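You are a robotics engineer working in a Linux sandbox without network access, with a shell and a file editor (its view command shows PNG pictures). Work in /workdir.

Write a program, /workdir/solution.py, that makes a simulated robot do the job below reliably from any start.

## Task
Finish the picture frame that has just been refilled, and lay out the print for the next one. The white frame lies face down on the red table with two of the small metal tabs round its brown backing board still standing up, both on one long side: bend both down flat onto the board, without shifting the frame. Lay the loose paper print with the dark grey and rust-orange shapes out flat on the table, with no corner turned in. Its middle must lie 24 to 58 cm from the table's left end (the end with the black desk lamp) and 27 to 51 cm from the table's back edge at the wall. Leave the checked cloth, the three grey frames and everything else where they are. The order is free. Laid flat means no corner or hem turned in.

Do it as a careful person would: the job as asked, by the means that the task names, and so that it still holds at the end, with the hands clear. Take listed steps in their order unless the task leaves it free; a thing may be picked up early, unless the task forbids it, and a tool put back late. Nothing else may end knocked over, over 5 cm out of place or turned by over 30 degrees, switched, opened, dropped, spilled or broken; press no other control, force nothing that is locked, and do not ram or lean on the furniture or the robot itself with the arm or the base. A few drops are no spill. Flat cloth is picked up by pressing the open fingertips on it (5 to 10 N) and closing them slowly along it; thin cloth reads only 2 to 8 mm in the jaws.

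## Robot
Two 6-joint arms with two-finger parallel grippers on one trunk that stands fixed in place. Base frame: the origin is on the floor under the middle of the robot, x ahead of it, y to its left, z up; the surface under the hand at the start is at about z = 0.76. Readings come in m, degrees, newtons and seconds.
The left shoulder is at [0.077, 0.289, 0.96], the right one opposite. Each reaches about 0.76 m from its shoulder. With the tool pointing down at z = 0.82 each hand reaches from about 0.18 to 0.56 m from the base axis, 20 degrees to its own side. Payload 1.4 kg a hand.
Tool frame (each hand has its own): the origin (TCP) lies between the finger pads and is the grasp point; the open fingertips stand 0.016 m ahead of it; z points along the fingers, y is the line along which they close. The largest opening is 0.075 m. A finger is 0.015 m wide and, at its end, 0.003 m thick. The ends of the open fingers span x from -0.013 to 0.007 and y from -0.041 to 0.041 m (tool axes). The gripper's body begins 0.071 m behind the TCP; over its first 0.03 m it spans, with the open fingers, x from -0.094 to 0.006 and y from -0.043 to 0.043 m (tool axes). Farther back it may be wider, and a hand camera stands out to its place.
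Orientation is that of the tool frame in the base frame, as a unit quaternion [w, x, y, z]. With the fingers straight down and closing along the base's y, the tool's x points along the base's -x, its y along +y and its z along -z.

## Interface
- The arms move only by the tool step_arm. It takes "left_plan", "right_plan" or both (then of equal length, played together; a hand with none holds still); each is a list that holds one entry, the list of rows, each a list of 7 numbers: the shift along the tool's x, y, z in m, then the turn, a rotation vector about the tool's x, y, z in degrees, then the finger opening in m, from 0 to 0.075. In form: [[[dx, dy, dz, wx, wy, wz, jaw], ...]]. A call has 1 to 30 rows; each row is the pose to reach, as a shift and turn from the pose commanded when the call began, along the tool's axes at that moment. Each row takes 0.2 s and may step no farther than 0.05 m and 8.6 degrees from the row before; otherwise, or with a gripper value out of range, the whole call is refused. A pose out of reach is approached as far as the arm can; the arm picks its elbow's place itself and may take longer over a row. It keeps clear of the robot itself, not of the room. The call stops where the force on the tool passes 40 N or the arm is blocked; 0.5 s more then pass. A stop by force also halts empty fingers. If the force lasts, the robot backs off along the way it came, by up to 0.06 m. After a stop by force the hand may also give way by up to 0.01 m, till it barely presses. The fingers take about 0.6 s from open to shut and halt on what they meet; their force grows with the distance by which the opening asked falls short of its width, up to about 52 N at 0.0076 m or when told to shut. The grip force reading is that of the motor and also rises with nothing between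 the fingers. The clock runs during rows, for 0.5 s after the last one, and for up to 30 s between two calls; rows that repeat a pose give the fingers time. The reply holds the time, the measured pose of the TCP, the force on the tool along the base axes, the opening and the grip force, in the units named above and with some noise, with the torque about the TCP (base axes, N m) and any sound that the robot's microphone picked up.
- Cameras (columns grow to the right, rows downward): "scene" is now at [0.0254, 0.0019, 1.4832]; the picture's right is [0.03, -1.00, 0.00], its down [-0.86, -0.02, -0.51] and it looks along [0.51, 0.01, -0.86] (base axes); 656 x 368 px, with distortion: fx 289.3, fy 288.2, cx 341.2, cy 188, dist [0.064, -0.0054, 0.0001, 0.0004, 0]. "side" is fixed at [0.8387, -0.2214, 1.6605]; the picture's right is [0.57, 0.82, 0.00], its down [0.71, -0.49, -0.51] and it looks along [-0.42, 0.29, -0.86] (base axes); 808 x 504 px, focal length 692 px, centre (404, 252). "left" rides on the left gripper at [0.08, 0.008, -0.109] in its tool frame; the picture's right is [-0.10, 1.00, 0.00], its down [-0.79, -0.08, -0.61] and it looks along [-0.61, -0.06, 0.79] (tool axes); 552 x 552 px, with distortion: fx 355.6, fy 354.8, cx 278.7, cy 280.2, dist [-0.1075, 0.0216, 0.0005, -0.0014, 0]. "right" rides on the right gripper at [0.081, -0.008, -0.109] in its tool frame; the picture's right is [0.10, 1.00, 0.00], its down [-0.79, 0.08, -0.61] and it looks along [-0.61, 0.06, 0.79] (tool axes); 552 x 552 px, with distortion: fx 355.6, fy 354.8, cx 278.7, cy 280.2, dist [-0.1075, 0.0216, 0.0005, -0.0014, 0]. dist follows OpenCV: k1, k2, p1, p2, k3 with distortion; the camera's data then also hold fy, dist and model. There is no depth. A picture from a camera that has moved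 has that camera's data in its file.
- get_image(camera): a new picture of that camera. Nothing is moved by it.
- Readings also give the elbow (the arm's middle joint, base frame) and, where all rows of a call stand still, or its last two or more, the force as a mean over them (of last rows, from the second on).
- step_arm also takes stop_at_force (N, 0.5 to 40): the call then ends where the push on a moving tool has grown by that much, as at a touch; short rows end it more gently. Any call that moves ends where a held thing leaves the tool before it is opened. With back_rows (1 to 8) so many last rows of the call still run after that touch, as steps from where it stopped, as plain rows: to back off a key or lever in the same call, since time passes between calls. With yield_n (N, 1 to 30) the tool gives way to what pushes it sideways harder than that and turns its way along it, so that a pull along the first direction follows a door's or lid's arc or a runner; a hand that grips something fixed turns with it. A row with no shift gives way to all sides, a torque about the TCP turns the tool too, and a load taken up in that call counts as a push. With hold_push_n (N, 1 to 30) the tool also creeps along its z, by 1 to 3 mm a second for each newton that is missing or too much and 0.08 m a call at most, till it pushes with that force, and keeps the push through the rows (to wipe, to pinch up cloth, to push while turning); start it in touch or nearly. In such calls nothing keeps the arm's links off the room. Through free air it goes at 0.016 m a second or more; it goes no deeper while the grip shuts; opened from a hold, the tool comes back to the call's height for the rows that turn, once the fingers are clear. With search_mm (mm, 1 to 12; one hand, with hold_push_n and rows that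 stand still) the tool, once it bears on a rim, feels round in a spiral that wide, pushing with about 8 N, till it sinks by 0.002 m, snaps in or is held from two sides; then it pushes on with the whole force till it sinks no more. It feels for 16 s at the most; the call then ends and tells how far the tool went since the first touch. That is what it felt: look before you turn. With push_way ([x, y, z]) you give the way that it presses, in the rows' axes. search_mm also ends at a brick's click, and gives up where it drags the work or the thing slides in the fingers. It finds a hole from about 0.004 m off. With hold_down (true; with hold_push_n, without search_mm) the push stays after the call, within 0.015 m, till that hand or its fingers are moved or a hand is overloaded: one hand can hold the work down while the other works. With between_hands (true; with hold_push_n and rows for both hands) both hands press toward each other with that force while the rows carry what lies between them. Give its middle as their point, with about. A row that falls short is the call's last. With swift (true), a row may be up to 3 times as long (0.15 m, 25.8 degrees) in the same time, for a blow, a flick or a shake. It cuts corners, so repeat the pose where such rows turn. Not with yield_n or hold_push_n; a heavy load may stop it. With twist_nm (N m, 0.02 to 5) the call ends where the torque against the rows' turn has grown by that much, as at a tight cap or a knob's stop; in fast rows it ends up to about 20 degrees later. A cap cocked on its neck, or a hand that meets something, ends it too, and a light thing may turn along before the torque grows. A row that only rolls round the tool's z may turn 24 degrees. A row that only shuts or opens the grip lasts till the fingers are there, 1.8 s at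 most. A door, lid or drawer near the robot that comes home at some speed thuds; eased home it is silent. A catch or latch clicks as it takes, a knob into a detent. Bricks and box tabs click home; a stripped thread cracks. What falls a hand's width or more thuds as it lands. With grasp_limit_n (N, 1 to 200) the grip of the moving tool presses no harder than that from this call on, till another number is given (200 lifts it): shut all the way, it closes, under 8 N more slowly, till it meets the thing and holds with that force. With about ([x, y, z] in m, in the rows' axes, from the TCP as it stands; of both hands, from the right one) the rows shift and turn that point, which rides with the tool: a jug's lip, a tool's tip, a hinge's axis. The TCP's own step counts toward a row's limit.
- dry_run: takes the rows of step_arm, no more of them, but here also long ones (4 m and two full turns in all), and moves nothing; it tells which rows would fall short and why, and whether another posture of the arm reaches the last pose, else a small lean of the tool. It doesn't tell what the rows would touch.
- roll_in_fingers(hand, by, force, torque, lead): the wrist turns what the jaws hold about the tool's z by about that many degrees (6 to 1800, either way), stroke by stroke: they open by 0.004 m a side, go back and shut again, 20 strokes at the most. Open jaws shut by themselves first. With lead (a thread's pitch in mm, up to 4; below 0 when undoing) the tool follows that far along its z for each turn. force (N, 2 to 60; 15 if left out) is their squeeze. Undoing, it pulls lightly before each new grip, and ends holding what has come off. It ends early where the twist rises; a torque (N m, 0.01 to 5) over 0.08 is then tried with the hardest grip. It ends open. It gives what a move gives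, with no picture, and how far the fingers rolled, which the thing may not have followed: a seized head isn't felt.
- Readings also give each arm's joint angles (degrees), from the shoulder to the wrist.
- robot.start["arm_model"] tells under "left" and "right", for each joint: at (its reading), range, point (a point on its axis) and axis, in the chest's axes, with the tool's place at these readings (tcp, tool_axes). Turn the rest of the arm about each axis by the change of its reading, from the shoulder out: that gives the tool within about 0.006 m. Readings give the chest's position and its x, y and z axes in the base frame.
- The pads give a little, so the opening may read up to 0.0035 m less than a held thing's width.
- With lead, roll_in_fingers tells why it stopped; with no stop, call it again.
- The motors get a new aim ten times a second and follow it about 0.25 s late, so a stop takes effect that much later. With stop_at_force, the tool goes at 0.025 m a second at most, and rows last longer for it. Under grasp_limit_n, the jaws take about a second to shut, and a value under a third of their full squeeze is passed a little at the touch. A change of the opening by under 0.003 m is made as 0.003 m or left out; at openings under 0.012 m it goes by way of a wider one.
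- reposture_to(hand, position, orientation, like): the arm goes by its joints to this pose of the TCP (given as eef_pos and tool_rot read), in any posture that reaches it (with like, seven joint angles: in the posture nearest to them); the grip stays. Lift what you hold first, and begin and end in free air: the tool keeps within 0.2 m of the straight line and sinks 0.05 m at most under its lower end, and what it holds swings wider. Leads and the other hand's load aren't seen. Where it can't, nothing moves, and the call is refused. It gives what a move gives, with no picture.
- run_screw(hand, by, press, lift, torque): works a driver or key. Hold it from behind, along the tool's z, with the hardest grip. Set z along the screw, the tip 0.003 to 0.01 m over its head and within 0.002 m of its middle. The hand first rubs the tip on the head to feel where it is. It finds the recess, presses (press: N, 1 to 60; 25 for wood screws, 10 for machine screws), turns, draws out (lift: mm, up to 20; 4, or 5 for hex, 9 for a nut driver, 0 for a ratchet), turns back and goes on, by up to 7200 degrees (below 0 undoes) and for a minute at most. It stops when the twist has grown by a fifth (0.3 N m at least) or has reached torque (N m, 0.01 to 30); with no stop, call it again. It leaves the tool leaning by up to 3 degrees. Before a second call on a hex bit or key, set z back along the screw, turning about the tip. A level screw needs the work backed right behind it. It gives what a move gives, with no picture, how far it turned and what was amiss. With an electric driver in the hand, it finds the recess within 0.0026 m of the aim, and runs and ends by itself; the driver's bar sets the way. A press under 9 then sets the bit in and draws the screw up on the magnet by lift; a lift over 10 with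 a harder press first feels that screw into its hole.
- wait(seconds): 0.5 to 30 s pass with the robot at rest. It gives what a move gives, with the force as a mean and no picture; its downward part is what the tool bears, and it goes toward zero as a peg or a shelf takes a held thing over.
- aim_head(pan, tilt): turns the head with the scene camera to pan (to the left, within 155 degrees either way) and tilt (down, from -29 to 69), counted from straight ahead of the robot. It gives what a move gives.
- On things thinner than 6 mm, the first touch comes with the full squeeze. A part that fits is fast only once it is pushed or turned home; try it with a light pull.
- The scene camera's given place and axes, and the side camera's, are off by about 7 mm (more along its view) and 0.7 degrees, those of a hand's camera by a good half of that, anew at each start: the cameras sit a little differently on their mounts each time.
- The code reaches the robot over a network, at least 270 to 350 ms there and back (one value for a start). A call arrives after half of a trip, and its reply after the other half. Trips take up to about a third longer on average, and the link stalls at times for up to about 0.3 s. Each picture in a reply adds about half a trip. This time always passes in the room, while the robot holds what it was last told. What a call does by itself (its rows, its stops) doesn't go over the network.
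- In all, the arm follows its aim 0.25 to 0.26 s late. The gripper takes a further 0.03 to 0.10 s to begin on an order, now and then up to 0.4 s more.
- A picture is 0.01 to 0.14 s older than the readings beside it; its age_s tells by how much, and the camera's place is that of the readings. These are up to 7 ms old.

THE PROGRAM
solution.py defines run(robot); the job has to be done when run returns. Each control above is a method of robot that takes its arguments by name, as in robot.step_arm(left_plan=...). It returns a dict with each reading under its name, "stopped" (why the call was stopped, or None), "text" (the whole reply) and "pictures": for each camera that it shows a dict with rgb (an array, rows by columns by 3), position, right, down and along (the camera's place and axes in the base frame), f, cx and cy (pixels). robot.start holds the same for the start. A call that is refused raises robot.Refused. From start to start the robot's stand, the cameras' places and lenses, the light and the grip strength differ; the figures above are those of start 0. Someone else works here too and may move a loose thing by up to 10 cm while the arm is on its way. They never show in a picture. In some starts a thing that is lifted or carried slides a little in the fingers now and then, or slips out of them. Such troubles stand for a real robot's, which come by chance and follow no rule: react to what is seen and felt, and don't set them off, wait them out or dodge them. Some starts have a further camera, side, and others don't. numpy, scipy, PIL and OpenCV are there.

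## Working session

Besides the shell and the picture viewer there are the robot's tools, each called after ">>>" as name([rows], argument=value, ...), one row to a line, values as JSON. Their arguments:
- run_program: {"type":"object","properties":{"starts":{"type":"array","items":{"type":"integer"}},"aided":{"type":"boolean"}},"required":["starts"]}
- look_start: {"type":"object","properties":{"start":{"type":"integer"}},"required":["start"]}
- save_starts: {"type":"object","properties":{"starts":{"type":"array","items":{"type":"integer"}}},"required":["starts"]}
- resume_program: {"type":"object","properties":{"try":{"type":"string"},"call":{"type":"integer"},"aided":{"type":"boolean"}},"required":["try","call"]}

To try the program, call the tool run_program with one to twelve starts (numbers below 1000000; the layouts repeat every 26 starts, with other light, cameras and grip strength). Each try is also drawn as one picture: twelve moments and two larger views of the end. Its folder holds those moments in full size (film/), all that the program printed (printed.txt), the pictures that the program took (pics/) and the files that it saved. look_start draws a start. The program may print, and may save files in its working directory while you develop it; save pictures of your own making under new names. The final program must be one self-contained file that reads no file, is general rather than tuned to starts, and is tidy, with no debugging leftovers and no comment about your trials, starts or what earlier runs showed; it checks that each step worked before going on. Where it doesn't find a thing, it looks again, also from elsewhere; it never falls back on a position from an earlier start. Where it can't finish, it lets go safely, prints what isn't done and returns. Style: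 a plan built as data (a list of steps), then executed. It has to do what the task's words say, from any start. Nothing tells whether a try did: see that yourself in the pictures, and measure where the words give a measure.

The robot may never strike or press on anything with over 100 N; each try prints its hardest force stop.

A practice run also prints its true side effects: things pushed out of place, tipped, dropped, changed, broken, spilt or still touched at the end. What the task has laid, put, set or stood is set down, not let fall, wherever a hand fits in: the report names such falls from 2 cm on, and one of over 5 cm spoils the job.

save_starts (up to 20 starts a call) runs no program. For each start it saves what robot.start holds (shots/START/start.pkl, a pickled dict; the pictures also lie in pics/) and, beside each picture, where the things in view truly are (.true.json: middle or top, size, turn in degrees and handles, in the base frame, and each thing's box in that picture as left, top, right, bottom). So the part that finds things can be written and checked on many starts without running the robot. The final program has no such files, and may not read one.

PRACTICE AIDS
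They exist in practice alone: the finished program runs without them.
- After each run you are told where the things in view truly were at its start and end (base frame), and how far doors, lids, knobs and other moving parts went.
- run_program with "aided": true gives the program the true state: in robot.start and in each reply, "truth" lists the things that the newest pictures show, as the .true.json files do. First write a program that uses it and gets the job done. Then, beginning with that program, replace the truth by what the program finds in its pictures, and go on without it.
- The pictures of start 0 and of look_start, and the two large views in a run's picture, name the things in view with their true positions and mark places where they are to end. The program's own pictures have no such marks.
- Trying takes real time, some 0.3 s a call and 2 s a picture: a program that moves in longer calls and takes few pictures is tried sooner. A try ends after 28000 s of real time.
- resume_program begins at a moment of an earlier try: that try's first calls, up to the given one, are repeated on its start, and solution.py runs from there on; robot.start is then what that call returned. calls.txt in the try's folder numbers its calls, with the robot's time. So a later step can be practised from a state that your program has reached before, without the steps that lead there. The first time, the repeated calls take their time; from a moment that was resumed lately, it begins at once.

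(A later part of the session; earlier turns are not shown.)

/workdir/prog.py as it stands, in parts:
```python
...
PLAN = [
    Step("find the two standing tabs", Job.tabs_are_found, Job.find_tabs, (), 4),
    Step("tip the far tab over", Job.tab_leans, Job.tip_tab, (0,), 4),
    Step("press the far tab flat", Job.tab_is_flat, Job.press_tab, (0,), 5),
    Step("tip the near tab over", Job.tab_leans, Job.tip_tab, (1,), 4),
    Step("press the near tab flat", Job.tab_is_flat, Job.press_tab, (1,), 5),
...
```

>>> run_program(starts=[104,105,106,107,113,116,123,140,166,192])

```text
start 104: the program ran to its end; ended at 144 s after 105 calls; force stops 0; side effects: none; picture: runs/028_start104/film.png
truly, at the start (base frame, m): rust abstract print middle [0.711, 0.019, 0.761], its own corners [[0.567, 0.131, 0.761], [0.557, -0.079, 0.761], [0.854, -0.092, 0.761], [0.864, 0.118, 0.761]], 100% lying open; near left table part top [0.615, 0.32, 0.76], turned -90.0 degrees; white frame lower left tab middle [0.375, -0.234, 0.779], turned to 90.0 degrees (shut 0.0, open 92.0); white frame bottom tab middle [0.306, -0.34, 0.772], turned to -0.0 degrees (shut 0.0, open 92.0); white frame backing board middle [0.45, -0.34, 0.77], turned -90.0 degrees; white frame pane middle [0.45, -0.34, 0.768], turned -90.0 degrees; white picture frame middle [0.45, -0.34, 0.768], turned -90.0 degrees; white frame lower right tab middle [0.375, -0.44, 0.772], turned to -0.0 degrees (shut 0.0, open 92.0); right table drawer middle [0.447, -0.183, 0.671], slid to 0.0 (shut 0.0, open 0.34); white frame upper right tab middle [0.525, -0.44, 0.772], turned to -0.0 degrees (shut 0.0, open 92.0); checked cloth middle [0.599, -0.132, 0.766], its own corners [[0.664, -0.178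, 0.765], [0.681, -0.206, 0.763], [0.686, -0.2, 0.761], [0.602, -0.121, 0.77]], 26% lying open; white frame top tab middle [0.594, -0.385, 0.772], turned to -0.0 degrees (shut 0.0, open 92.0)
truly, at the end (base frame, m): rust abstract print middle [0.596, 0.236, 0.76], its own corners [[0.505, 0.393, 0.76], [0.417, 0.202, 0.76], [0.687, 0.079, 0.76], [0.775, 0.27, 0.761]], 100% lying open; near left table part top [0.615, 0.32, 0.76], turned -90.0 degrees; white frame lower left tab middle [0.376, -0.239, 0.772], turned to -0.0 degrees (shut 0.0, open 92.0); white frame bottom tab middle [0.307, -0.339, 0.772], turned to -0.0 degrees (shut 0.0, open 92.0); white frame backing board middle [0.449, -0.34, 0.77], turned -90.0 degrees; white picture frame middle [0.451, -0.339, 0.768], turned -90.0 degrees; left table drawer middle [0.447, 0.39, 0.671], slid to 0.0 (shut 0.0, open 0.34); white frame top tab middle [0.595, -0.384, 0.772], turned to -0.0 degrees (shut 0.0, open 92.0); spray bottle middle [0.53, 0.65, 0.895], turned -80.0 degrees; dry-wipe marker middle [0.576, 0.546, 0.769], turned -108.0 degrees
truly, parts that move: white frame lower left tab turns from 0 (shut) to 92 (open) degrees: 90 at the start, -0 to 90 on the way, -0 at the end; white frame bottom tab turns from 0 (shut) to 92 (open) degrees: -0 at the start, -0 to -0 on the way, -0 at the end; white frame lower right tab turns from 0 (shut) to 92 (open) degrees: -0 at the start, -0 to -0 on the way, -0 at the end; right table drawer slides from 0 (shut) to 340 (open) mm: 0 at the start, 0 to 0 on the way, 0 at the end; white frame upper right tab turns from 0 (shut) to 92 (open) degrees: -0 at the start, -0 to -0 on the way, -0 at the end; white frame top tab turns from 0 (shut) to 92 (open)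 degrees: -0 at the start, -0 to -0 on the way, -0 at the end; left table drawer slides from 0 (shut) to 340 (open) mm: 0 at the start, 0 to 0 on the way, 0 at the end; spray bottle trigger turns from 0 (shut) to 20 (open) degrees: -0 at the start, -0 to -0 on the way, -0 at the end
Done.

start 105: the program ran to its end; ended at 231 s after 184 calls; force stops 0; side effects: none; picture: runs/028_start105/film.png
truly, at the start (base frame, m): rust abstract print middle [0.611, -0.031, 0.761], its own corners [[0.467, 0.081, 0.761], [0.457, -0.129, 0.761], [0.754, -0.142, 0.761], [0.764, 0.068, 0.761]], 100% lying open; near left table part top [0.515, 0.27, 0.76], turned -90.0 degrees; white frame upper left tab middle [0.425, -0.284, 0.779], turned to 90.0 degrees (shut 0.0, open 92.0); white frame backing board middle [0.35, -0.39, 0.77], turned -90.0 degrees; white frame pane middle [0.35, -0.39, 0.768], turned -90.0 degrees; white picture frame middle [0.35, -0.39, 0.768], turned -90.0 degrees; white frame bottom tab middle [0.206, -0.39, 0.772], turned to -0.0 degrees (shut 0.0, open 92.0); white frame lower right tab middle [0.275, -0.49, 0.772], turned to -0.0 degrees (shut 0.0, open 92.0); checked cloth middle [0.499, -0.182, 0.766], its own corners [[0.564, -0.228, 0.765], [0.581, -0.256, 0.763], [0.586, -0.25, 0.761], [0.502, -0.171, 0.77]], 26% lying open; white frame top tab middle [0.494, -0.435, 0.772], turned to -0.0 degrees (shut 0.0, open 92.0); white frame upper right tab middle [0.425, -0.49, 0.772], turned to -0.0 degrees (shut 0.0, open 92.0)
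truly, at the end (base frame, m): rust abstract print middle [0.541, 0.236, 0.76], its own corners [[0.393, 0.34, 0.76], [0.393, 0.13, 0.76], [0.69, 0.131, 0.76], [0.69, 0.341, 0.761]], 100% lying open; near left table part top [0.515, 0.27, 0.76], turned -90.0 degrees; white frame upper left tab middle [0.425, -0.282, 0.779], turned to 90.0 degrees (shut 0.0, open 92.0); white frame lower left tab middle [0.275, -0.289, 0.772], turned to -0.0 degrees (shut 0.0, open 92.0); white frame lower right tab middle [0.275, -0.489, 0.772], turned to -0.0 degrees (shut 0.0, open 92.0); white frame bottom tab middle [0.206, -0.389, 0.772], turned to -0.0 degrees (shut 0.0, open 92.0); white frame backing board middle [0.35, -0.389, 0.77], turned -90.0 degrees; white frame pane middle [0.35, -0.389, 0.768], turned -90.0 degrees; white picture frame middle [0.35, -0.389, 0.768], turned -90.0 degrees; white frame upper right tab middle [0.425, -0.489, 0.772], turned to -0.0 degrees (shut 0.0, open 92.0); spray bottle trigger middle [0.424, 0.636, 0.985], turned to -0.0 degrees (shut 0.0, open 20.0); spray bottle middle [0.43, 0.6, 0.895], turned -80.0 degrees; dry-wipe marker middle [0.476, 0.496, 0.769], turned -108.0 degrees; marker cap middle [0.525, 0.48, 0.769], turned -108.0 degrees; tumbler middle [0.58, 0.51, 0.806], turned -90.0 degrees; checked cloth middle [0.499, -0.182, 0.766], its own corners [[0.564, -0.228, 0.765], [0.581, -0.256, 0.763], [0.586, -0.25, 0.761], [0.502, -0.171, 0.77]], 26% lying open
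truly, parts that move: white frame upper left tab turns from 0 (shut) to 92 (open) degrees: 90 at the start, 90 to 90 on the way, 90 at the end; white frame bottom tab turns from 0 (shut) to 92 (open) degrees: -0 at the start, -0 to -0 on the way, -0 at the end; white frame lower right tab turns from 0 (shut) to 92 (open) degrees: -0 at the start, -0 to -0 on the way, -0 at the end; white frame top tab turns from 0 (shut) to 92 (open) degrees: -0 at the start, -0 to -0 on the way, -0 at the end; white frame upper right tab turns from 0 (shut) to 92 (open) degrees: -0 at the start, -0 to -0 on the way, -0 at the end; spray bottle trigger turns from 0 (shut) to 20 (open) degrees: -0 at the start, -0 to -0 on the way, -0 at the end; white frame lower left tab turns from 0 (shut) to 92 (open) degrees: 90 at the start, -0 to 90.5 on the way, -0 at the end; white frame hanger ring turns from 0 (shut) to 165 (open) degrees: -0 at the start, -0 to -0 on the way, -0 at the end
tip the far tab over: the frame is not where it was
tip the far tab over: the frame is not where it was
tip the far tab over: the frame is not where it was
tip the far tab over: the frame is not where it was
press the far tab flat: the frame is not where it was
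press the far tab flat: the frame is not where it was
press the far tab flat: the frame is not where it was
press the far tab flat: the frame is not where it was
Not done: tip the far tab over; press the far tab flat

start 106: the program ran to its end; ended at 158 s after 113 calls; force stops 0; side effects: none; picture: runs/028_start106/film.png
truly, at the start (base frame, m): rust abstract print middle [0.661, -0.031, 0.761], its own corners [[0.517, 0.081, 0.761], [0.507, -0.129, 0.761], [0.804, -0.142, 0.761], [0.814, 0.068, 0.761]], 100% lying open; near left table part top [0.565, 0.27, 0.76], turned -90.0 degrees; white frame lower left tab middle [0.325, -0.284, 0.779], turned to 90.0 degrees (shut 0.0, open 92.0); white frame bottom tab middle [0.256, -0.39, 0.772], turned to -0.0 degrees (shut 0.0, open 92.0); white frame backing board middle [0.4, -0.39, 0.77], turned -90.0 degrees; white frame pane middle [0.4, -0.39, 0.768], turned -90.0 degrees; white picture frame middle [0.4, -0.39, 0.768], turned -90.0 degrees; right table drawer middle [0.397, -0.233, 0.671], slid to 0.0 (shut 0.0, open 0.34); checked cloth middle [0.549, -0.182, 0.766], its own corners [[0.614, -0.228, 0.765], [0.631, -0.256, 0.763], [0.636, -0.25, 0.761], [0.552, -0.171, 0.77]], 26% lying open; white frame lower right tab middle [0.325, -0.49, 0.772], turned to -0.0 degrees (shut 0.0, open 92.0); white frame hanger ring middle [0.517, -0.39, 0.773], turned to -0.0 degrees (shut 0.0, open 165.0); white frame upper right tab middle [0.475, -0.49, 0.772], turned to -0.0 degrees (shut 0.0, open 92.0)
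truly, at the end (base frame, m): rust abstract print middle [0.575, 0.209, 0.76], its own corners [[0.433, 0.322, 0.76], [0.422, 0.112, 0.76], [0.718, 0.096, 0.76], [0.729, 0.306, 0.761]], 100% lying open; near left table part top [0.565, 0.27, 0.76], turned -90.0 degrees; white frame upper left tab middle [0.475, -0.289, 0.772], turned to -0.0 degrees (shut 0.0, open 92.0); white frame lower left tab middle [0.325, -0.29, 0.772], turned to -0.0 degrees (shut 0.0, open 92.0); white frame bottom tab middle [0.256, -0.391, 0.772], turned to -0.0 degrees (shut 0.0, open 92.0); white frame lower right tab middle [0.326, -0.491, 0.772], turned to -0.0 degrees (shut 0.0, open 92.0); white frame backing board middle [0.4, -0.39, 0.77], turned -90.0 degrees; white frame pane middle [0.4, -0.39, 0.768], turned -90.0 degrees; white picture frame middle [0.4, -0.39, 0.768], turned -90.0 degrees; white frame upper right tab middle [0.476, -0.49, 0.772], turned to -0.0 degrees (shut 0.0, open 92.0); spray bottle middle [0.48, 0.6, 0.895], turned -80.0 degrees; white frame hanger ring middle [0.517, -0.39, 0.773], turned to -0.0 degrees (shut 0.0, open 165.0); dry-wipe marker middle [0.526, 0.496, 0.769], turned -108.0 degrees; right table drawer middle [0.397, -0.233, 0.671], slid to 0.0 (shut 0.0, open 0.34); marker cap middle [0.575, 0.48, 0.769], turned -108.0 degrees
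truly, parts that move: white frame lower left tab turns from 0 (shut) to 92 (open) degrees: 90 at the start, -0 to 90 on the way, -0 at the end; white frame bottom tab turns from 0 (shut) to 92 (open) degrees: -0 at the start, -0 to -0 on the way, -0 at the end; right table drawer slides from 0 (shut) to 340 (open) mm: 0 at the start, 0 to 0 on the way, 0 at the end; white frame lower right tab turns from 0 (shut) to 92 (open) degrees: -0 at the start, -0 to -0 on the way, -0 at the end; white frame hanger ring turns from 0 (shut) to 165 (open) degrees: -0 at the start, -0 to -0 on the way, -0 at the end; white frame upper right tab turns from 0 (shut) to 92 (open) degrees: -0 at the start, -0 to -0 on the way, -0 at the end; spray bottle trigger turns from 0 (shut) to 20 (open) degrees: -0 at the start, -0 to -0 on the way, -0 at the end; white frame top tab turns from 0 (shut) to 92 (open) degrees: -0 at the start, -0 to -0 on the way, -0 at the end
Done.

start 107: the program ran to its end; ended at 136 s after 98 calls; force stops 0; side effects: none; picture: runs/028_start107/film.png
truly, at the start (base frame, m): rust abstract print middle [0.711, 0.019, 0.761], its own corners [[0.567, 0.131, 0.761], [0.557, -0.079, 0.761], [0.854, -0.092, 0.761], [0.864, 0.118, 0.761]], 100% lying open; near left table part top [0.615, 0.32, 0.76], turned -90.0 degrees; white frame lower left tab middle [0.375, -0.234, 0.779], turned to 90.0 degrees (shut 0.0, open 92.0); white frame bottom tab middle [0.306, -0.34, 0.772], turned to -0.0 degrees (shut 0.0, open 92.0); white frame backing board middle [0.45, -0.34, 0.77], turned -90.0 degrees; white frame pane middle [0.45, -0.34, 0.768], turned -90.0 degrees; white picture frame middle [0.45, -0.34, 0.768], turned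 -90.0 degrees; white frame lower right tab middle [0.375, -0.44, 0.772], turned to -0.0 degrees (shut 0.0, open 92.0); right table drawer middle [0.447, -0.183, 0.671], slid to 0.0 (shut 0.0, open 0.34); white frame upper right tab middle [0.525, -0.44, 0.772], turned to -0.0 degrees (shut 0.0, open 92.0); checked cloth middle [0.599, -0.132, 0.766], its own corners [[0.664, -0.178, 0.765], [0.681, -0.206, 0.763], [0.686, -0.2, 0.761], [0.602, -0.121, 0.77]], 26% lying open
truly, at the end (base frame, m): rust abstract print middle [0.629, 0.269, 0.76], its own corners [[0.498, 0.395, 0.76], [0.466, 0.187, 0.76], [0.76, 0.142, 0.76], [0.791, 0.35, 0.761]], 100% lying open; near left table part top [0.615, 0.32, 0.76], turned -90.0 degrees; white frame upper left tab middle [0.525, -0.24, 0.772], turned to -0.0 degrees (shut 0.0, open 92.0); white frame lower left tab middle [0.375, -0.24, 0.772], turned to -0.0 degrees (shut 0.0, open 92.0); white frame lower right tab middle [0.375, -0.441, 0.772], turned to -0.0 degrees (shut 0.0, open 92.0); white frame bottom tab middle [0.306, -0.34, 0.772], turned to -0.0 degrees (shut 0.0, open 92.0); white frame backing board middle [0.449, -0.34, 0.77], turned -90.0 degrees; white picture frame middle [0.45, -0.341, 0.768], turned -90.0 degrees; left table drawer middle [0.447, 0.39, 0.671], slid to 0.0 (shut 0.0, open 0.34); spray bottle middle [0.53, 0.65, 0.895], turned -80.0 degrees; dry-wipe marker middle [0.576, 0.546, 0.769], turned -108.0 degrees
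truly, parts that move: white frame lower left tab turns from 0 (shut) to 92 (open) degrees: 90 at the start, -0 to 90 on the way, -0 at the end; white frame bottom tab turns from 0 (shut) to 92 (open) degrees: -0 at the start, -0 to -0 on the way, -0 at the end; white frame lower right tab turns from 0 (shut) to 92 (open) degrees: -0 at the start, -0 to -0 on the way, -0 at the end; right table drawer slides from 0 (shut) to 340 (open) mm: 0 at the start, 0 to 0 on the way, 0 at the end; white frame upper right tab turns from 0 (shut) to 92 (open) degrees: -0 at the start, -0 to -0 on the way, -0 at the end; left table drawer slides from 0 (shut) to 340 (open) mm: 0 at the start, 0 to 0 on the way, 0 at the end; spray bottle trigger turns from 0 (shut) to 20 (open) degrees: -0 at the start, -0 to -0 on the way, -0 at the end; white frame top tab turns from 0 (shut) to 92 (open) degrees: -0 at the start, -0 to -0 on the way, -0 at the end
Done.

start 113: the program ran to its end; ended at 144 s after 110 calls; force stops 0; side effects: none; picture: runs/028_start113/film.png
truly, at the start (base frame, m): rust abstract print middle [0.711, 0.019, 0.761], its own corners [[0.567, 0.131, 0.761], [0.557, -0.079, 0.761], [0.854, -0.092, 0.761], [0.864, 0.118, 0.761]], 100% lying open; near left table part top [0.615, 0.32, 0.76], turned -90.0 degrees; white frame lower left tab middle [0.375, -0.234, 0.779], turned to 90.0 degrees (shut 0.0, open 92.0); white frame bottom tab middle [0.306, -0.34, 0.772], turned to -0.0 degrees (shut 0.0, open 92.0); white frame backing board middle [0.45, -0.34, 0.77], turned -90.0 degrees; white picture frame middle [0.45, -0.34, 0.768], turned -90.0 degrees; white frame lower right tab middle [0.375, -0.44, 0.772], turned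 to -0.0 degrees (shut 0.0, open 92.0); right table drawer middle [0.447, -0.183, 0.671], slid to 0.0 (shut 0.0, open 0.34); checked cloth middle [0.599, -0.132, 0.766], its own corners [[0.664, -0.178, 0.765], [0.681, -0.206, 0.763], [0.686, -0.2, 0.761], [0.602, -0.121, 0.77]], 26% lying open; white frame upper right tab middle [0.525, -0.44, 0.772], turned to -0.0 degrees (shut 0.0, open 92.0)
truly, at the end (base frame, m): rust abstract print middle [0.63, 0.258, 0.76], its own corners [[0.492, 0.377, 0.76], [0.473, 0.168, 0.76], [0.768, 0.14, 0.76], [0.788, 0.349, 0.761]], 100% lying open; near left table part top [0.615, 0.32, 0.76], turned -90.0 degrees; white frame lower left tab middle [0.376, -0.239, 0.772], turned to -0.0 degrees (shut 0.0, open 92.0); white frame bottom tab middle [0.307, -0.34, 0.772], turned to -0.0 degrees (shut 0.0, open 92.0); white frame lower right tab middle [0.376, -0.44, 0.772], turned to -0.0 degrees (shut 0.0, open 92.0); white frame backing board middle [0.45, -0.34, 0.77], turned -90.0 degrees; white picture frame middle [0.451, -0.339, 0.768], turned -90.0 degrees; left table drawer middle [0.447, 0.39, 0.671], slid to 0.0 (shut 0.0, open 0.34); spray bottle middle [0.53, 0.65, 0.895], turned -80.0 degrees; dry-wipe marker middle [0.576, 0.546, 0.769], turned -108.0 degrees
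truly, parts that move: white frame lower left tab turns from 0 (shut) to 92 (open) degrees: 90 at the start, -0 to 90.2 on the way, -0 at the end; white frame bottom tab turns from 0 (shut) to 92 (open) degrees: -0 at the start, -0 to -0 on the way, -0 at the end; white frame lower right tab turns from 0 (shut) to 92 (open) degrees: -0 at the start, -0 to -0 on the way, -0 at the end; right table drawer slides from 0 (shut) to 340 (open) mm: 0 at the start, 0 to 0 on the way, 0 at the end; white frame upper right tab turns from 0 (shut) to 92 (open) degrees: -0 at the start, -0 to -0 on the way, -0 at the end; left table drawer slides from 0 (shut) to 340 (open) mm: 0 at the start, 0 to 0 on the way, 0 at the end; spray bottle trigger turns from 0 (shut) to 20 (open) degrees: -0 at the start, -0 to -0 on the way, -0 at the end; white frame top tab turns from 0 (shut) to 92 (open) degrees: -0 at the start, -0 to -0 on the way, -0 at the end
Done.

start 116: the program ran to its end; ended at 147 s after 107 calls; force stops 0; side effects: none; picture: runs/028_start116/film.png
truly, at the start (base frame, m): rust abstract print middle [0.711, 0.019, 0.761], its own corners [[0.567, 0.131, 0.761], [0.557, -0.079, 0.761], [0.854, -0.092, 0.761], [0.864, 0.118, 0.761]], 100% lying open; near left table part top [0.615, 0.32, 0.76], turned -90.0 degrees; white frame lower left tab middle [0.375, -0.234, 0.779], turned to 90.0 degrees (shut 0.0, open 92.0); white frame bottom tab middle [0.306, -0.34, 0.772], turned to -0.0 degrees (shut 0.0, open 92.0); white frame backing board middle [0.45, -0.34, 0.77], turned -90.0 degrees; white frame pane middle [0.45, -0.34, 0.768], turned -90.0 degrees; white picture frame middle [0.45, -0.34, 0.768], turned -90.0 degrees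; right table drawer middle [0.447, -0.183, 0.671], slid to 0.0 (shut 0.0, open 0.34); white frame lower right tab middle [0.375, -0.44, 0.772], turned to -0.0 degrees (shut 0.0, open 92.0); checked cloth middle [0.599, -0.132, 0.766], its own corners [[0.664, -0.178, 0.765], [0.681, -0.206, 0.763], [0.686, -0.2, 0.761], [0.602, -0.121, 0.77]], 26% lying open; white frame upper right tab middle [0.525, -0.44, 0.772], turned to -0.0 degrees (shut 0.0, open 92.0)
truly, at the end (base frame, m): rust abstract print middle [0.634, 0.268, 0.76], its own corners [[0.5, 0.391, 0.76], [0.474, 0.182, 0.76], [0.769, 0.145, 0.76], [0.795, 0.354, 0.761]], 100% lying open; near left table part top [0.615, 0.32, 0.76], turned -90.0 degrees; white frame lower left tab middle [0.375, -0.241, 0.772], turned to -0.0 degrees (shut 0.0, open 92.0); white frame lower right tab middle [0.375, -0.442, 0.772], turned to -0.0 degrees (shut 0.0, open 92.0); white frame bottom tab middle [0.306, -0.341, 0.772], turned to -0.0 degrees (shut 0.0, open 92.0); white frame backing board middle [0.45, -0.342, 0.77], turned -90.0 degrees; white picture frame middle [0.45, -0.342, 0.768], turned -90.0 degrees; left table drawer middle [0.447, 0.39, 0.671], slid to 0.0 (shut 0.0, open 0.34); spray bottle middle [0.53, 0.65, 0.895], turned -80.0 degrees; dry-wipe marker middle [0.576, 0.546, 0.769], turned -108.0 degrees
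truly, parts that move: white frame lower left tab turns from 0 (shut) to 92 (open) degrees: 90 at the start, -0 to 90 on the way, -0 at the end; white frame bottom tab turns from 0 (shut) to 92 (open) degrees: -0 at the start, -0 to -0 on the way, -0 at the end; right table drawer slides from 0 (shut) to 340 (open) mm: 0 at the start, 0 to 0 on the way, 0 at the end; white frame lower right tab turns from 0 (shut) to 92 (open) degrees: -0 at the start, -0 to -0 on the way, -0 at the end; white frame upper right tab turns from 0 (shut) to 92 (open) degrees: -0 at the start, -0 to -0 on the way, -0 at the end; left table drawer slides from 0 (shut) to 340 (open) mm: 0 at the start, 0 to 0 on the way, 0 at the end; spray bottle trigger turns from 0 (shut) to 20 (open) degrees: -0 at the start, -0 to -0 on the way, -0 at the end; white frame hanger ring turns from 0 (shut) to 165 (open) degrees: -0 at the start, -0 to -0 on the way, -0 at the end
Done.

start 123: the program ran to its end; ended at 150 s after 106 calls; force stops 0; side effects: none; picture: runs/028_start123/film.png
truly, at the start (base frame, m): rust abstract print middle [0.661, -0.031, 0.761], its own corners [[0.517, 0.081, 0.761], [0.507, -0.129, 0.761], [0.804, -0.142, 0.761], [0.814, 0.068, 0.761]], 100% lying open; near left table part top [0.565, 0.27, 0.76], turned -90.0 degrees; white frame lower left tab middle [0.325, -0.284, 0.779], turned to 90.0 degrees (shut 0.0, open 92.0); white frame backing board middle [0.4, -0.39, 0.77], turned -90.0 degrees; white frame bottom tab middle [0.256, -0.39, 0.772], turned to -0.0 degrees (shut 0.0, open 92.0); white frame pane middle [0.4, -0.39, 0.768], turned -90.0 degrees; white picture frame middle [0.4, -0.39, 0.768], turned -90.0 degrees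; white frame lower right tab middle [0.325, -0.49, 0.772], turned to -0.0 degrees (shut 0.0, open 92.0); white frame hanger ring middle [0.517, -0.39, 0.773], turned to -0.0 degrees (shut 0.0, open 165.0); white frame upper right tab middle [0.475, -0.49, 0.772], turned to -0.0 degrees (shut 0.0, open 92.0); right table drawer middle [0.397, -0.233, 0.671], slid to 0.0 (shut 0.0, open 0.34); checked cloth middle [0.549, -0.182, 0.766], its own corners [[0.614, -0.228, 0.765], [0.631, -0.256, 0.763], [0.636, -0.25, 0.761], [0.552, -0.171, 0.77]], 26% lying open
truly, at the end (base frame, m): rust abstract print middle [0.579, 0.216, 0.76], its own corners [[0.444, 0.337, 0.76], [0.419, 0.129, 0.76], [0.714, 0.094, 0.76], [0.739, 0.303, 0.761]], 100% lying open; near left table part top [0.565, 0.27, 0.76], turned -90.0 degrees; white frame upper left tab middle [0.474, -0.288, 0.772], turned to -0.0 degrees (shut 0.0, open 92.0); white frame lower left tab middle [0.324, -0.288, 0.772], turned to -0.0 degrees (shut 0.0, open 92.0); white frame bottom tab middle [0.255, -0.388, 0.772], turned to -0.0 degrees (shut 0.0, open 92.0); white frame lower right tab middle [0.324, -0.489, 0.772], turned to -0.0 degrees (shut 0.0, open 92.0); white frame backing board middle [0.399, -0.388, 0.77], turned -90.0 degrees; white frame pane middle [0.399, -0.388, 0.768], turned -90.0 degrees; white picture frame middle [0.399, -0.388, 0.768], turned -90.0 degrees; white frame upper right tab middle [0.474, -0.489, 0.772], turned to -0.0 degrees (shut 0.0, open 92.0); spray bottle middle [0.48, 0.6, 0.895], turned -80.0 degrees; white frame hanger ring middle [0.516, -0.388, 0.773], turned to -0.0 degrees (shut 0.0, open 165.0); left table drawer middle [0.397, 0.34, 0.671], slid to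 0.0 (shut 0.0, open 0.34); dry-wipe marker middle [0.526, 0.496, 0.769], turned -108.0 degrees; marker cap middle [0.575, 0.48, 0.769], turned -108.0 degrees; right table drawer middle [0.397, -0.233, 0.671], slid to 0.0 (shut 0.0, open 0.34)
truly, parts that move: white frame lower left tab turns from 0 (shut) to 92 (open) degrees: 90 at the start, -0 to 90.1 on the way, -0 at the end; white frame bottom tab turns from 0 (shut) to 92 (open) degrees: -0 at the start, -0 to -0 on the way, -0 at the end; white frame lower right tab turns from 0 (shut) to 92 (open) degrees: -0 at the start, -0 to -0 on the way, -0 at the end; white frame hanger ring turns from 0 (shut) to 165 (open) degrees: -0 at the start, -0 to -0 on the way, -0 at the end; white frame upper right tab turns from 0 (shut) to 92 (open) degrees: -0 at the start, -0 to -0 on the way, -0 at the end; right table drawer slides from 0 (shut) to 340 (open) mm: 0 at the start, 0 to 0 on the way, 0 at the end; spray bottle trigger turns from 0 (shut) to 20 (open) degrees: -0 at the start, -0 to -0 on the way, -0 at the end; left table drawer slides from 0 (shut) to 340 (open) mm: 0 at the start, 0 to 0 on the way, 0 at the end
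Done.

start 140: the program ran to its end; ended at 135 s after 95 calls; force stops 0; side effects: none; picture: runs/028_start140/film.png
truly, at the start (base frame, m): rust abstract print middle [0.611, -0.03, 0.761], its own corners [[0.467, 0.081, 0.761], [0.457, -0.129, 0.761], [0.754, -0.142, 0.761], [0.764, 0.068, 0.761]], 100% lying open; near left table part top [0.515, 0.27, 0.76], turned -90.0 degrees; white frame upper left tab middle [0.425, -0.284, 0.779], turned to 90.0 degrees (shut 0.0, open 92.0); white frame bottom tab middle [0.206, -0.39, 0.772], turned to -0.0 degrees (shut 0.0, open 92.0); white frame backing board middle [0.35, -0.39, 0.77], turned -90.0 degrees; white frame pane middle [0.35, -0.39, 0.768], turned -90.0 degrees; white picture frame middle [0.35, -0.39, 0.768], turned -90.0 degrees; white frame lower right tab middle [0.275, -0.49, 0.772], turned to -0.0 degrees (shut 0.0, open 92.0); white frame upper right tab middle [0.425, -0.49, 0.772], turned to -0.0 degrees (shut 0.0, open 92.0); checked cloth middle [0.499, -0.182, 0.766], its own corners [[0.564, -0.228, 0.765], [0.581, -0.256, 0.763], [0.587, -0.25, 0.761], [0.502, -0.171, 0.77]], 26% lying open
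truly, at the end (base frame, m): rust abstract print middle [0.542, 0.234, 0.76], its own corners [[0.391, 0.335, 0.76], [0.396, 0.125, 0.76], [0.693, 0.133, 0.76], [0.688, 0.343, 0.761]], 100% lying open; near left table part top [0.515, 0.27, 0.76], turned -90.0 degrees; white frame upper left tab middle [0.426, -0.29, 0.772], turned to -0.0 degrees (shut 0.0, open 92.0); white frame lower left tab middle [0.276, -0.289, 0.772], turned to -0.0 degrees (shut 0.0, open 92.0); white frame lower right tab middle [0.276, -0.49, 0.772], turned to -0.0 degrees (shut 0.0, open 92.0); white frame bottom tab middle [0.206, -0.39, 0.772], turned to -0.0 degrees (shut 0.0, open 92.0); white frame backing board middle [0.351, -0.39, 0.77], turned -90.0 degrees; white frame pane middle [0.351, -0.391, 0.768], turned -90.0 degrees; white picture frame middle [0.351, -0.39, 0.768], turned -90.0 degrees; white frame upper right tab middle [0.426, -0.49, 0.772], turned to -0.0 degrees (shut 0.0, open 92.0); spray bottle middle [0.43, 0.6, 0.895], turned -80.0 degrees; dry-wipe marker middle [0.476, 0.496, 0.769], turned -108.0 degrees; marker cap middle [0.525, 0.48, 0.769], turned -108.0 degrees; tumbler middle [0.58, 0.51, 0.806], turned -90.0 degrees; checked cloth middle [0.499, -0.182, 0.766], its own corners [[0.564, -0.228, 0.765], [0.581, -0.256, 0.763], [0.587, -0.25, 0.761], [0.502, -0.171, 0.77]], 26% lying open
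truly, parts that move: white frame upper left tab turns from 0 (shut) to 92 (open) degrees: 90 at the start, -0 to 90 on the way, -0 at the end; white frame bottom tab turns from 0 (shut) to 92 (open) degrees: -0 at the start, -0 to -0 on the way, -0 at the end; white frame lower right tab turns from 0 (shut) to 92 (open) degrees: -0 at the start, -0 to -0 on the way, -0 at the end; white frame upper right tab turns from 0 (shut) to 92 (open) degrees: -0 at the start, -0 to -0 on the way, -0 at the end; spray bottle trigger turns from 0 (shut) to 20 (open) degrees: -0 at the start, -0 to -0 on the way, -0 at the end; white frame lower left tab turns from 0 (shut) to 92 (open) degrees: 90 at the start, -0 to 90.3 on the way, -0 at the end; white frame top tab turns from 0 (shut) to 92 (open) degrees: -0 at the start, -0 to -0 on the way, -0 at the end; white frame hanger ring turns from 0 (shut) to 165 (open) degrees: -0 at the start, -0 to -0 on the way, -0 at the end
Done.

start 166: the program ran to its end; ended at 136 s after 100 calls; force stops 0; side effects: none; picture: runs/028_start166/film.png
truly, at the start (base frame, m): rust abstract print middle [0.611, -0.031, 0.761], its own corners [[0.467, 0.081, 0.761], [0.457, -0.129, 0.761], [0.754, -0.142, 0.761], [0.764, 0.068, 0.761]], 100% lying open; near left table part top [0.515, 0.27, 0.76], turned -90.0 degrees; white frame upper left tab middle [0.425, -0.284, 0.779], turned to 90.0 degrees (shut 0.0, open 92.0); white frame bottom tab middle [0.206, -0.39, 0.772], turned to -0.0 degrees (shut 0.0, open 92.0); white frame backing board middle [0.35, -0.39, 0.77], turned -90.0 degrees; white frame pane middle [0.35, -0.39, 0.768], turned -90.0 degrees; white picture frame middle [0.35, -0.39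, 0.768], turned -90.0 degrees; white frame lower right tab middle [0.275, -0.49, 0.772], turned to -0.0 degrees (shut 0.0, open 92.0); checked cloth middle [0.499, -0.182, 0.766], its own corners [[0.564, -0.228, 0.765], [0.581, -0.256, 0.763], [0.586, -0.25, 0.761], [0.502, -0.171, 0.77]], 26% lying open; white frame upper right tab middle [0.425, -0.49, 0.772], turned to -0.0 degrees (shut 0.0, open 92.0)
truly, at the end (base frame, m): rust abstract print middle [0.537, 0.227, 0.76], its own corners [[0.393, 0.338, 0.76], [0.385, 0.128, 0.76], [0.682, 0.117, 0.76], [0.69, 0.327, 0.761]], 100% lying open; near left table part top [0.515, 0.27, 0.76], turned -90.0 degrees; white frame upper left tab middle [0.425, -0.29, 0.772], turned to -0.0 degrees (shut 0.0, open 92.0); white frame lower left tab middle [0.275, -0.289, 0.772], turned to -0.0 degrees (shut 0.0, open 92.0); white frame lower right tab middle [0.275, -0.49, 0.772], turned to -0.0 degrees (shut 0.0, open 92.0); white frame bottom tab middle [0.206, -0.39, 0.772], turned to -0.0 degrees (shut 0.0, open 92.0); white frame backing board middle [0.35, -0.39, 0.77], turned -90.0 degrees; white frame pane middle [0.35, -0.39, 0.768], turned -90.0 degrees; white picture frame middle [0.35, -0.39, 0.768], turned -90.0 degrees; white frame upper right tab middle [0.425, -0.49, 0.772], turned to -0.0 degrees (shut 0.0, open 92.0); spray bottle middle [0.43, 0.6, 0.895], turned -80.0 degrees; dry-wipe marker middle [0.476, 0.496, 0.769], turned -108.0 degrees; marker cap middle [0.525, 0.48, 0.769], turned -108.0 degrees; tumbler middle [0.58, 0.51, 0.806], turned -90.0 degrees; checked cloth middle [0.499, -0.182, 0.766], its own corners [[0.564, -0.228, 0.765], [0.581, -0.256, 0.763], [0.586, -0.25, 0.761],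 [0.502, -0.171, 0.77]], 26% lying open
truly, parts that move: white frame upper left tab turns from 0 (shut) to 92 (open) degrees: 90 at the start, -0 to 90 on the way, -0 at the end; white frame bottom tab turns from 0 (shut) to 92 (open) degrees: -0 at the start, -0 to -0 on the way, -0 at the end; white frame lower right tab turns from 0 (shut) to 92 (open) degrees: -0 at the start, -0 to -0 on the way, -0 at the end; white frame upper right tab turns from 0 (shut) to 92 (open) degrees: -0 at the start, -0 to -0 on the way, -0 at the end; spray bottle trigger turns from 0 (shut) to 20 (open) degrees: -0 at the start, -0 to -0 on the way, -0 at the end; white frame lower left tab turns from 0 (shut) to 92 (open) degrees: 90 at the start, -0 to 90 on the way, -0 at the end; white frame hanger ring turns from 0 (shut) to 165 (open) degrees: -0 at the start, -0 to -0 on the way, -0 at the end; white frame top tab turns from 0 (shut) to 92 (open) degrees: -0 at the start, -0 to -0 on the way, -0 at the end
Done.

start 192: the program ran to its end; ended at 132 s after 100 calls; force stops 0; side effects: none; picture: runs/028_start192/film.png
truly, at the start (base frame, m): rust abstract print middle [0.611, -0.031, 0.761], its own corners [[0.467, 0.081, 0.761], [0.457, -0.129, 0.761], [0.754, -0.142, 0.761], [0.764, 0.068, 0.761]], 100% lying open; near left table part top [0.515, 0.27, 0.76], turned -90.0 degrees; white frame upper left tab middle [0.425, -0.284, 0.779], turned to 90.0 degrees (shut 0.0, open 92.0); white frame backing board middle [0.35, -0.39, 0.77], turned -90.0 degrees; white frame pane middle [0.35, -0.39, 0.768], turned -90.0 degrees; white picture frame middle [0.35, -0.39, 0.768], turned -90.0 degrees; white frame bottom tab middle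 [0.206, -0.39, 0.772], turned to -0.0 degrees (shut 0.0, open 92.0); white frame hanger ring middle [0.467, -0.39, 0.773], turned to -0.0 degrees (shut 0.0, open 165.0); checked cloth middle [0.499, -0.182, 0.766], its own corners [[0.564, -0.228, 0.765], [0.581, -0.256, 0.763], [0.586, -0.25, 0.761], [0.502, -0.171, 0.77]], 26% lying open; white frame lower right tab middle [0.275, -0.49, 0.772], turned to -0.0 degrees (shut 0.0, open 92.0); white frame upper right tab middle [0.425, -0.49, 0.772], turned to -0.0 degrees (shut 0.0, open 92.0)
truly, at the end (base frame, m): rust abstract print middle [0.543, 0.242, 0.76], its own corners [[0.391, 0.342, 0.76], [0.397, 0.132, 0.76], [0.694, 0.141, 0.76], [0.688, 0.351, 0.761]], 100% lying open; near left table part top [0.515, 0.27, 0.76], turned -90.0 degrees; white frame upper left tab middle [0.426, -0.289, 0.772], turned to -0.0 degrees (shut 0.0, open 92.0); white frame lower left tab middle [0.276, -0.289, 0.772], turned to -0.0 degrees (shut 0.0, open 92.0); white frame lower right tab middle [0.276, -0.49, 0.772], turned to -0.0 degrees (shut 0.0, open 92.0); white frame bottom tab middle [0.207, -0.389, 0.772], turned to -0.0 degrees (shut 0.0, open 92.0); white frame backing board middle [0.351, -0.39, 0.77], turned -90.0 degrees; white frame pane middle [0.351, -0.39, 0.768], turned -90.0 degrees; white picture frame middle [0.351, -0.389, 0.768], turned -90.0 degrees; white frame upper right tab middle [0.426, -0.49, 0.772], turned to -0.0 degrees (shut 0.0, open 92.0); white frame hanger ring middle [0.468, -0.39, 0.773], turned to -0.0 degrees (shut 0.0, open 165.0); spray bottle middle [0.43, 0.6, 0.895], turned -80.0 degrees; dry-wipe marker middle [0.476, 0.496, 0.769], turned -108.0 degrees; marker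 cap middle [0.525, 0.48, 0.769], turned -108.0 degrees; tumbler middle [0.58, 0.51, 0.806], turned -90.0 degrees; checked cloth middle [0.499, -0.182, 0.766], its own corners [[0.564, -0.228, 0.765], [0.581, -0.256, 0.763], [0.586, -0.25, 0.761], [0.502, -0.171, 0.77]], 26% lying open
truly, parts that move: white frame upper left tab turns from 0 (shut) to 92 (open) degrees: 90 at the start, -0 to 90 on the way, -0 at the end; white frame bottom tab turns from 0 (shut) to 92 (open) degrees: -0 at the start, -0 to -0 on the way, -0 at the end; white frame hanger ring turns from 0 (shut) to 165 (open) degrees: -0 at the start, -0 to -0 on the way, -0 at the end; white frame lower right tab turns from 0 (shut) to 92 (open) degrees: -0 at the start, -0 to -0 on the way, -0 at the end; white frame upper right tab turns from 0 (shut) to 92 (open) degrees: -0 at the start, -0 to -0 on the way, -0 at the end; spray bottle trigger turns from 0 (shut) to 20 (open) degrees: -0 at the start, -0 to -0 on the way, -0 at the end; white frame lower left tab turns from 0 (shut) to 92 (open) degrees: 90 at the start, -0 to 90 on the way, -0 at the end; white frame top tab turns from 0 (shut) to 92 (open) degrees: -0 at the start, -0 to -0 on the way, -0 at the end
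Done.
```

```bash
cd /workdir; ls runs/028_start105 runs/028_start105/pics | head -40; sed -n 1,45p runs/028_start105/calls.txt | cut -c1-140; cat mont.py
```

```text
runs/028_start105:
calls.txt
film
film.png
pics
printed.txt
solution.py

runs/028_start105/pics:
000_left.json
000_left.png
000_right.json
000_right.png
000_scene.json
000_scene.png
000_side.json
000_side.png
005_scene.json
005_scene.png
006_scene.json
006_scene.png
008_right.json
008_right.png
010_right.json
010_right.png
013_right.json
013_right.png
015_right.json
015_right.png
018_right.json
018_right.png
020_right.json
020_right.png
023_scene.json
023_scene.png
024_scene.json
024_scene.png
026_right.json
026_right.png
028_right.json
1 2.7 s step_arm
2 4.7 s step_arm
3 6.2 s aim_head
4 6.5 s get_image
5 7.0 s get_image
6 8.9 s step_arm
7 9.2 s get_image
8 11.4 s step_arm
9 11.7 s get_image
10 13.9 s step_arm
11 14.2 s get_image
12 16.4 s step_arm
13 16.7 s get_image
14 18.9 s step_arm
15 19.2 s get_image
16 21.3 s step_arm
17 21.6 s get_image
18 24.2 s step_arm
19 24.5 s get_image
20 25.0 s get_image
21 26.9 s step_arm
22 27.2 s get_image
23 29.4 s step_arm
24 29.7 s get_image
25 31.9 s step_arm
26 32.3 s get_image
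27 34.3 s step_arm
28 34.6 s get_image
29 37.4 s step_arm
30 37.8 s get_image
31 38.3 s get_image
32 40.1 s step_arm
33 40.4 s get_image
34 42.7 s step_arm
35 43.0 s get_image
36 45.1 s step_arm
37 45.4 s get_image
38 47.5 s step_arm
39 47.8 s get_image
40 50.6 s step_arm
41 50.9 s get_image
42 51.4 s get_image
43 53.0 s step_arm
44 53.3 s get_image
45 55.6 s step_arm
import sys,cv2,numpy as np
def mont(ims,cols,out,labels=None):
    h=max(i.shape[0] for i in ims);w=max(i.shape[1] for i in ims)
    rows=(len(ims)+cols-1)//cols
    M=np.zeros((rows*h,cols*w,3),np.uint8)
    for k,i in enumerate(ims):
        i=i.copy()
        if i.ndim==2: i=cv2.cvtColor(i,cv2.COLOR_GRAY2BGR)
        if labels: cv2.putText(i,str(labels[k]),(5,20),0,0.6,(0,255,255),2)
        M[k//cols*h:k//cols*h+i.shape[0],k%cols*w:k%cols*w+i.shape[1]]=i
    cv2.imwrite(out,M)
if __name__=='__main__':
    out,cols=sys.argv[1],int(sys.argv[2])
    fs=sys.argv[3:]
    mont([cv2.imread(f) for f in fs],cols,out,[f.split('/')[-1][:-4] for f in fs])
```

```bash
cd /workdir && P=runs/028_start105/pics; python mont.py v/a.png 3 $P/008_right.png $P/010_right.png $P/013_right.png $P/015_right.png $P/018_right.png $P/020_right.png; cat $P/020_right.json
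```

```text
{"position": [0.3227, -0.278, 0.9459], "right": [-0.0558, 0.998, -0.0315], "down": [0.7927, 0.0634, 0.6064], "along": [0.6072, 0.0088, -0.7946], "f": 355.6, "cx": 278.7, "cy": 280.2, "fy": 354.8, "dist": [-0.1075, 0.0216, 0.0005, -0.0014, 0], "model": "radial", "age_s": 0.035}
```

View /workdir/v/a.png

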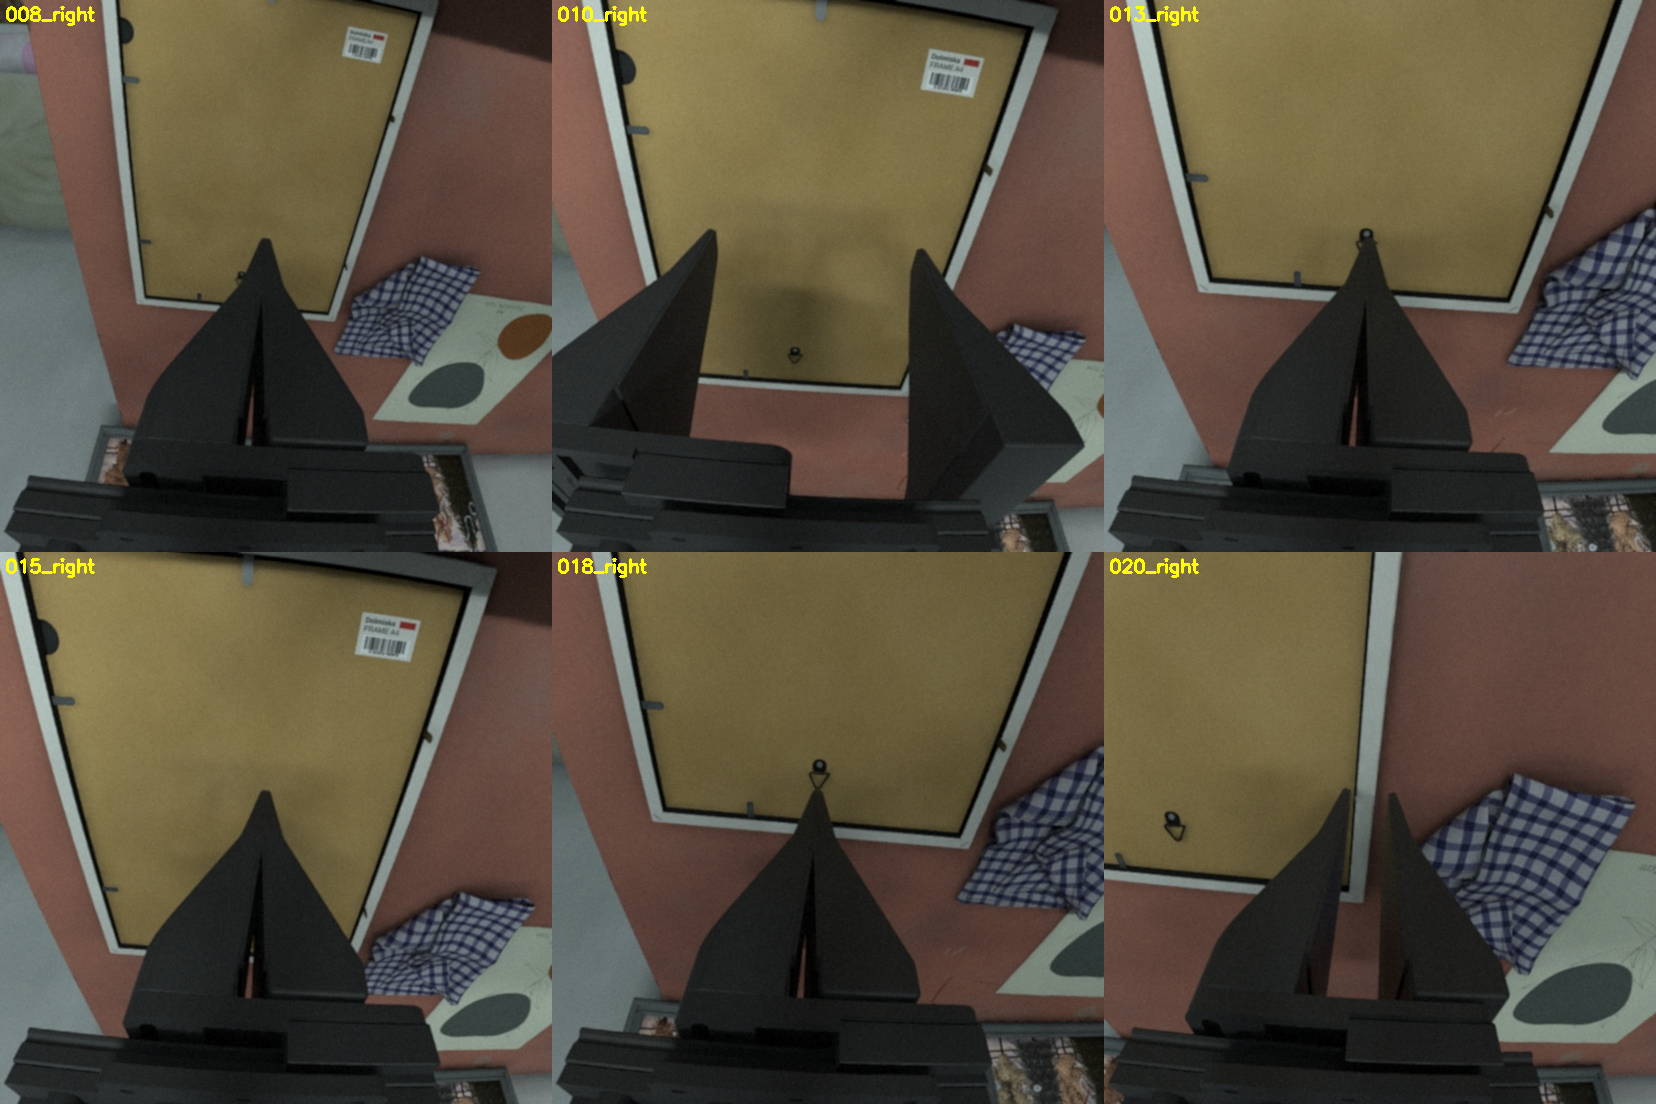

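```bash
cd /workdir && cat > solution.py <<'E'
import sys,pickle,copy
sys.path.insert(0,'/workdir')
import numpy as np, devwrap
def patch(prog,px):
    fit=prog.fit_to_rim;n=[0]
    def f(view,*a,**k):
        pickle.dump((copy.deepcopy(view),a,k),open(f'fit{n[0]:02d}.pkl','wb'))
        r=fit(view,*a,**k);devwrap.log('       FIT',n[0],devwrap.mm(r[0]),prog.Rotation.from_matrix(r[1]).as_rotvec(degrees=True).round(1),sorted((int(a),int(b)) for a,b in r[2]));n[0]+=1
        return r
    prog.fit_to_rim=f
    prog.PLAN[:]=prog.PLAN[:2]+prog.PLAN[-1:]
def run(robot): devwrap.run(robot,patch)
E
```

```text
(no output)
```

>>> run_program(starts=[105], aided=true)

```text
start 105: the program ran to its end; ended at 65 s after 51 calls; force stops 0; side effects: none; picture: runs/029_start105/film.png
truly, at the start (base frame, m): rust abstract print middle [0.611, -0.031, 0.761], its own corners [[0.467, 0.081, 0.761], [0.457, -0.129, 0.761], [0.754, -0.142, 0.761], [0.764, 0.068, 0.761]], 100% lying open; near left table part top [0.515, 0.27, 0.76], turned -90.0 degrees; white frame upper left tab middle [0.425, -0.284, 0.779], turned to 90.0 degrees (shut 0.0, open 92.0); white frame backing board middle [0.35, -0.39, 0.77], turned -90.0 degrees; white frame pane middle [0.35, -0.39, 0.768], turned -90.0 degrees; white picture frame middle [0.35, -0.39, 0.768], turned -90.0 degrees; white frame bottom tab middle [0.206, -0.39, 0.772], turned to -0.0 degrees (shut 0.0, open 92.0); white frame lower right tab middle [0.275, -0.49, 0.772], turned to -0.0 degrees (shut 0.0, open 92.0); checked cloth middle [0.499, -0.182, 0.766], its own corners [[0.564, -0.228, 0.765], [0.581, -0.256, 0.763], [0.586, -0.25, 0.761], [0.502, -0.171, 0.77]], 26% lying open; white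 frame top tab middle [0.494, -0.435, 0.772], turned to -0.0 degrees (shut 0.0, open 92.0); white frame upper right tab middle [0.425, -0.49, 0.772], turned to -0.0 degrees (shut 0.0, open 92.0)
truly, at the end (base frame, m): rust abstract print middle [0.611, -0.031, 0.761], its own corners [[0.467, 0.081, 0.761], [0.457, -0.129, 0.761], [0.754, -0.142, 0.761], [0.764, 0.068, 0.761]], 100% lying open; near left table part top [0.515, 0.27, 0.76], turned -90.0 degrees; white frame upper left tab middle [0.425, -0.284, 0.779], turned to 90.0 degrees (shut 0.0, open 92.0); white frame lower left tab middle [0.275, -0.284, 0.779], turned to 90.0 degrees (shut 0.0, open 92.0); white frame lower right tab middle [0.275, -0.49, 0.772], turned to -0.0 degrees (shut 0.0, open 92.0); white frame bottom tab middle [0.206, -0.39, 0.772], turned to -0.0 degrees (shut 0.0, open 92.0); white frame backing board middle [0.35, -0.39, 0.77], turned -90.0 degrees; white frame pane middle [0.35, -0.39, 0.768], turned -90.0 degrees; white picture frame middle [0.35, -0.39, 0.768], turned -90.0 degrees; white frame upper right tab middle [0.425, -0.49, 0.772], turned to -0.0 degrees (shut 0.0, open 92.0); spray bottle trigger middle [0.424, 0.636, 0.985], turned to -0.0 degrees (shut 0.0, open 20.0); spray bottle middle [0.43, 0.6, 0.895], turned -80.0 degrees; white frame top tab middle [0.494, -0.435, 0.772], turned to -0.0 degrees (shut 0.0, open 92.0); dry-wipe marker middle [0.476, 0.496, 0.769], turned -108.0 degrees; marker cap middle [0.525, 0.48, 0.769], turned -108.0 degrees; tumbler middle [0.58, 0.51, 0.806], turned -90.0 degrees
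truly, parts that move: white frame upper left tab turns from 0 (shut) to 92 (open) degrees: 90 at the start, 90 to 90 on the way, 90 at the end; white frame bottom tab turns from 0 (shut) to 92 (open) degrees: -0 at the start, -0 to -0 on the way, -0 at the end; white frame lower right tab turns from 0 (shut) to 92 (open) degrees: -0 at the start, -0 to -0 on the way, -0 at the end; white frame top tab turns from 0 (shut) to 92 (open) degrees: -0 at the start, -0 to -0 on the way, -0 at the end; white frame upper right tab turns from 0 (shut) to 92 (open) degrees: -0 at the start, -0 to -0 on the way, -0 at the end; spray bottle trigger turns from 0 (shut) to 20 (open) degrees: -0 at the start, -0 to -0 on the way, -0 at the end; white frame lower left tab turns from 0 (shut) to 92 (open) degrees: 90 at the start, 90 to 90 on the way, 90 at the end; white frame hanger ring turns from 0 (shut) to 165 (open) degrees: -0 at the start, -0 to -0 on the way, -0 at the end
tip the far tab over: the frame is not where it was
tip the far tab over: the frame is not where it was
tip the far tab over: the frame is not where it was
tip the far tab over: the frame is not where it was
Not done: tip the far tab over
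```

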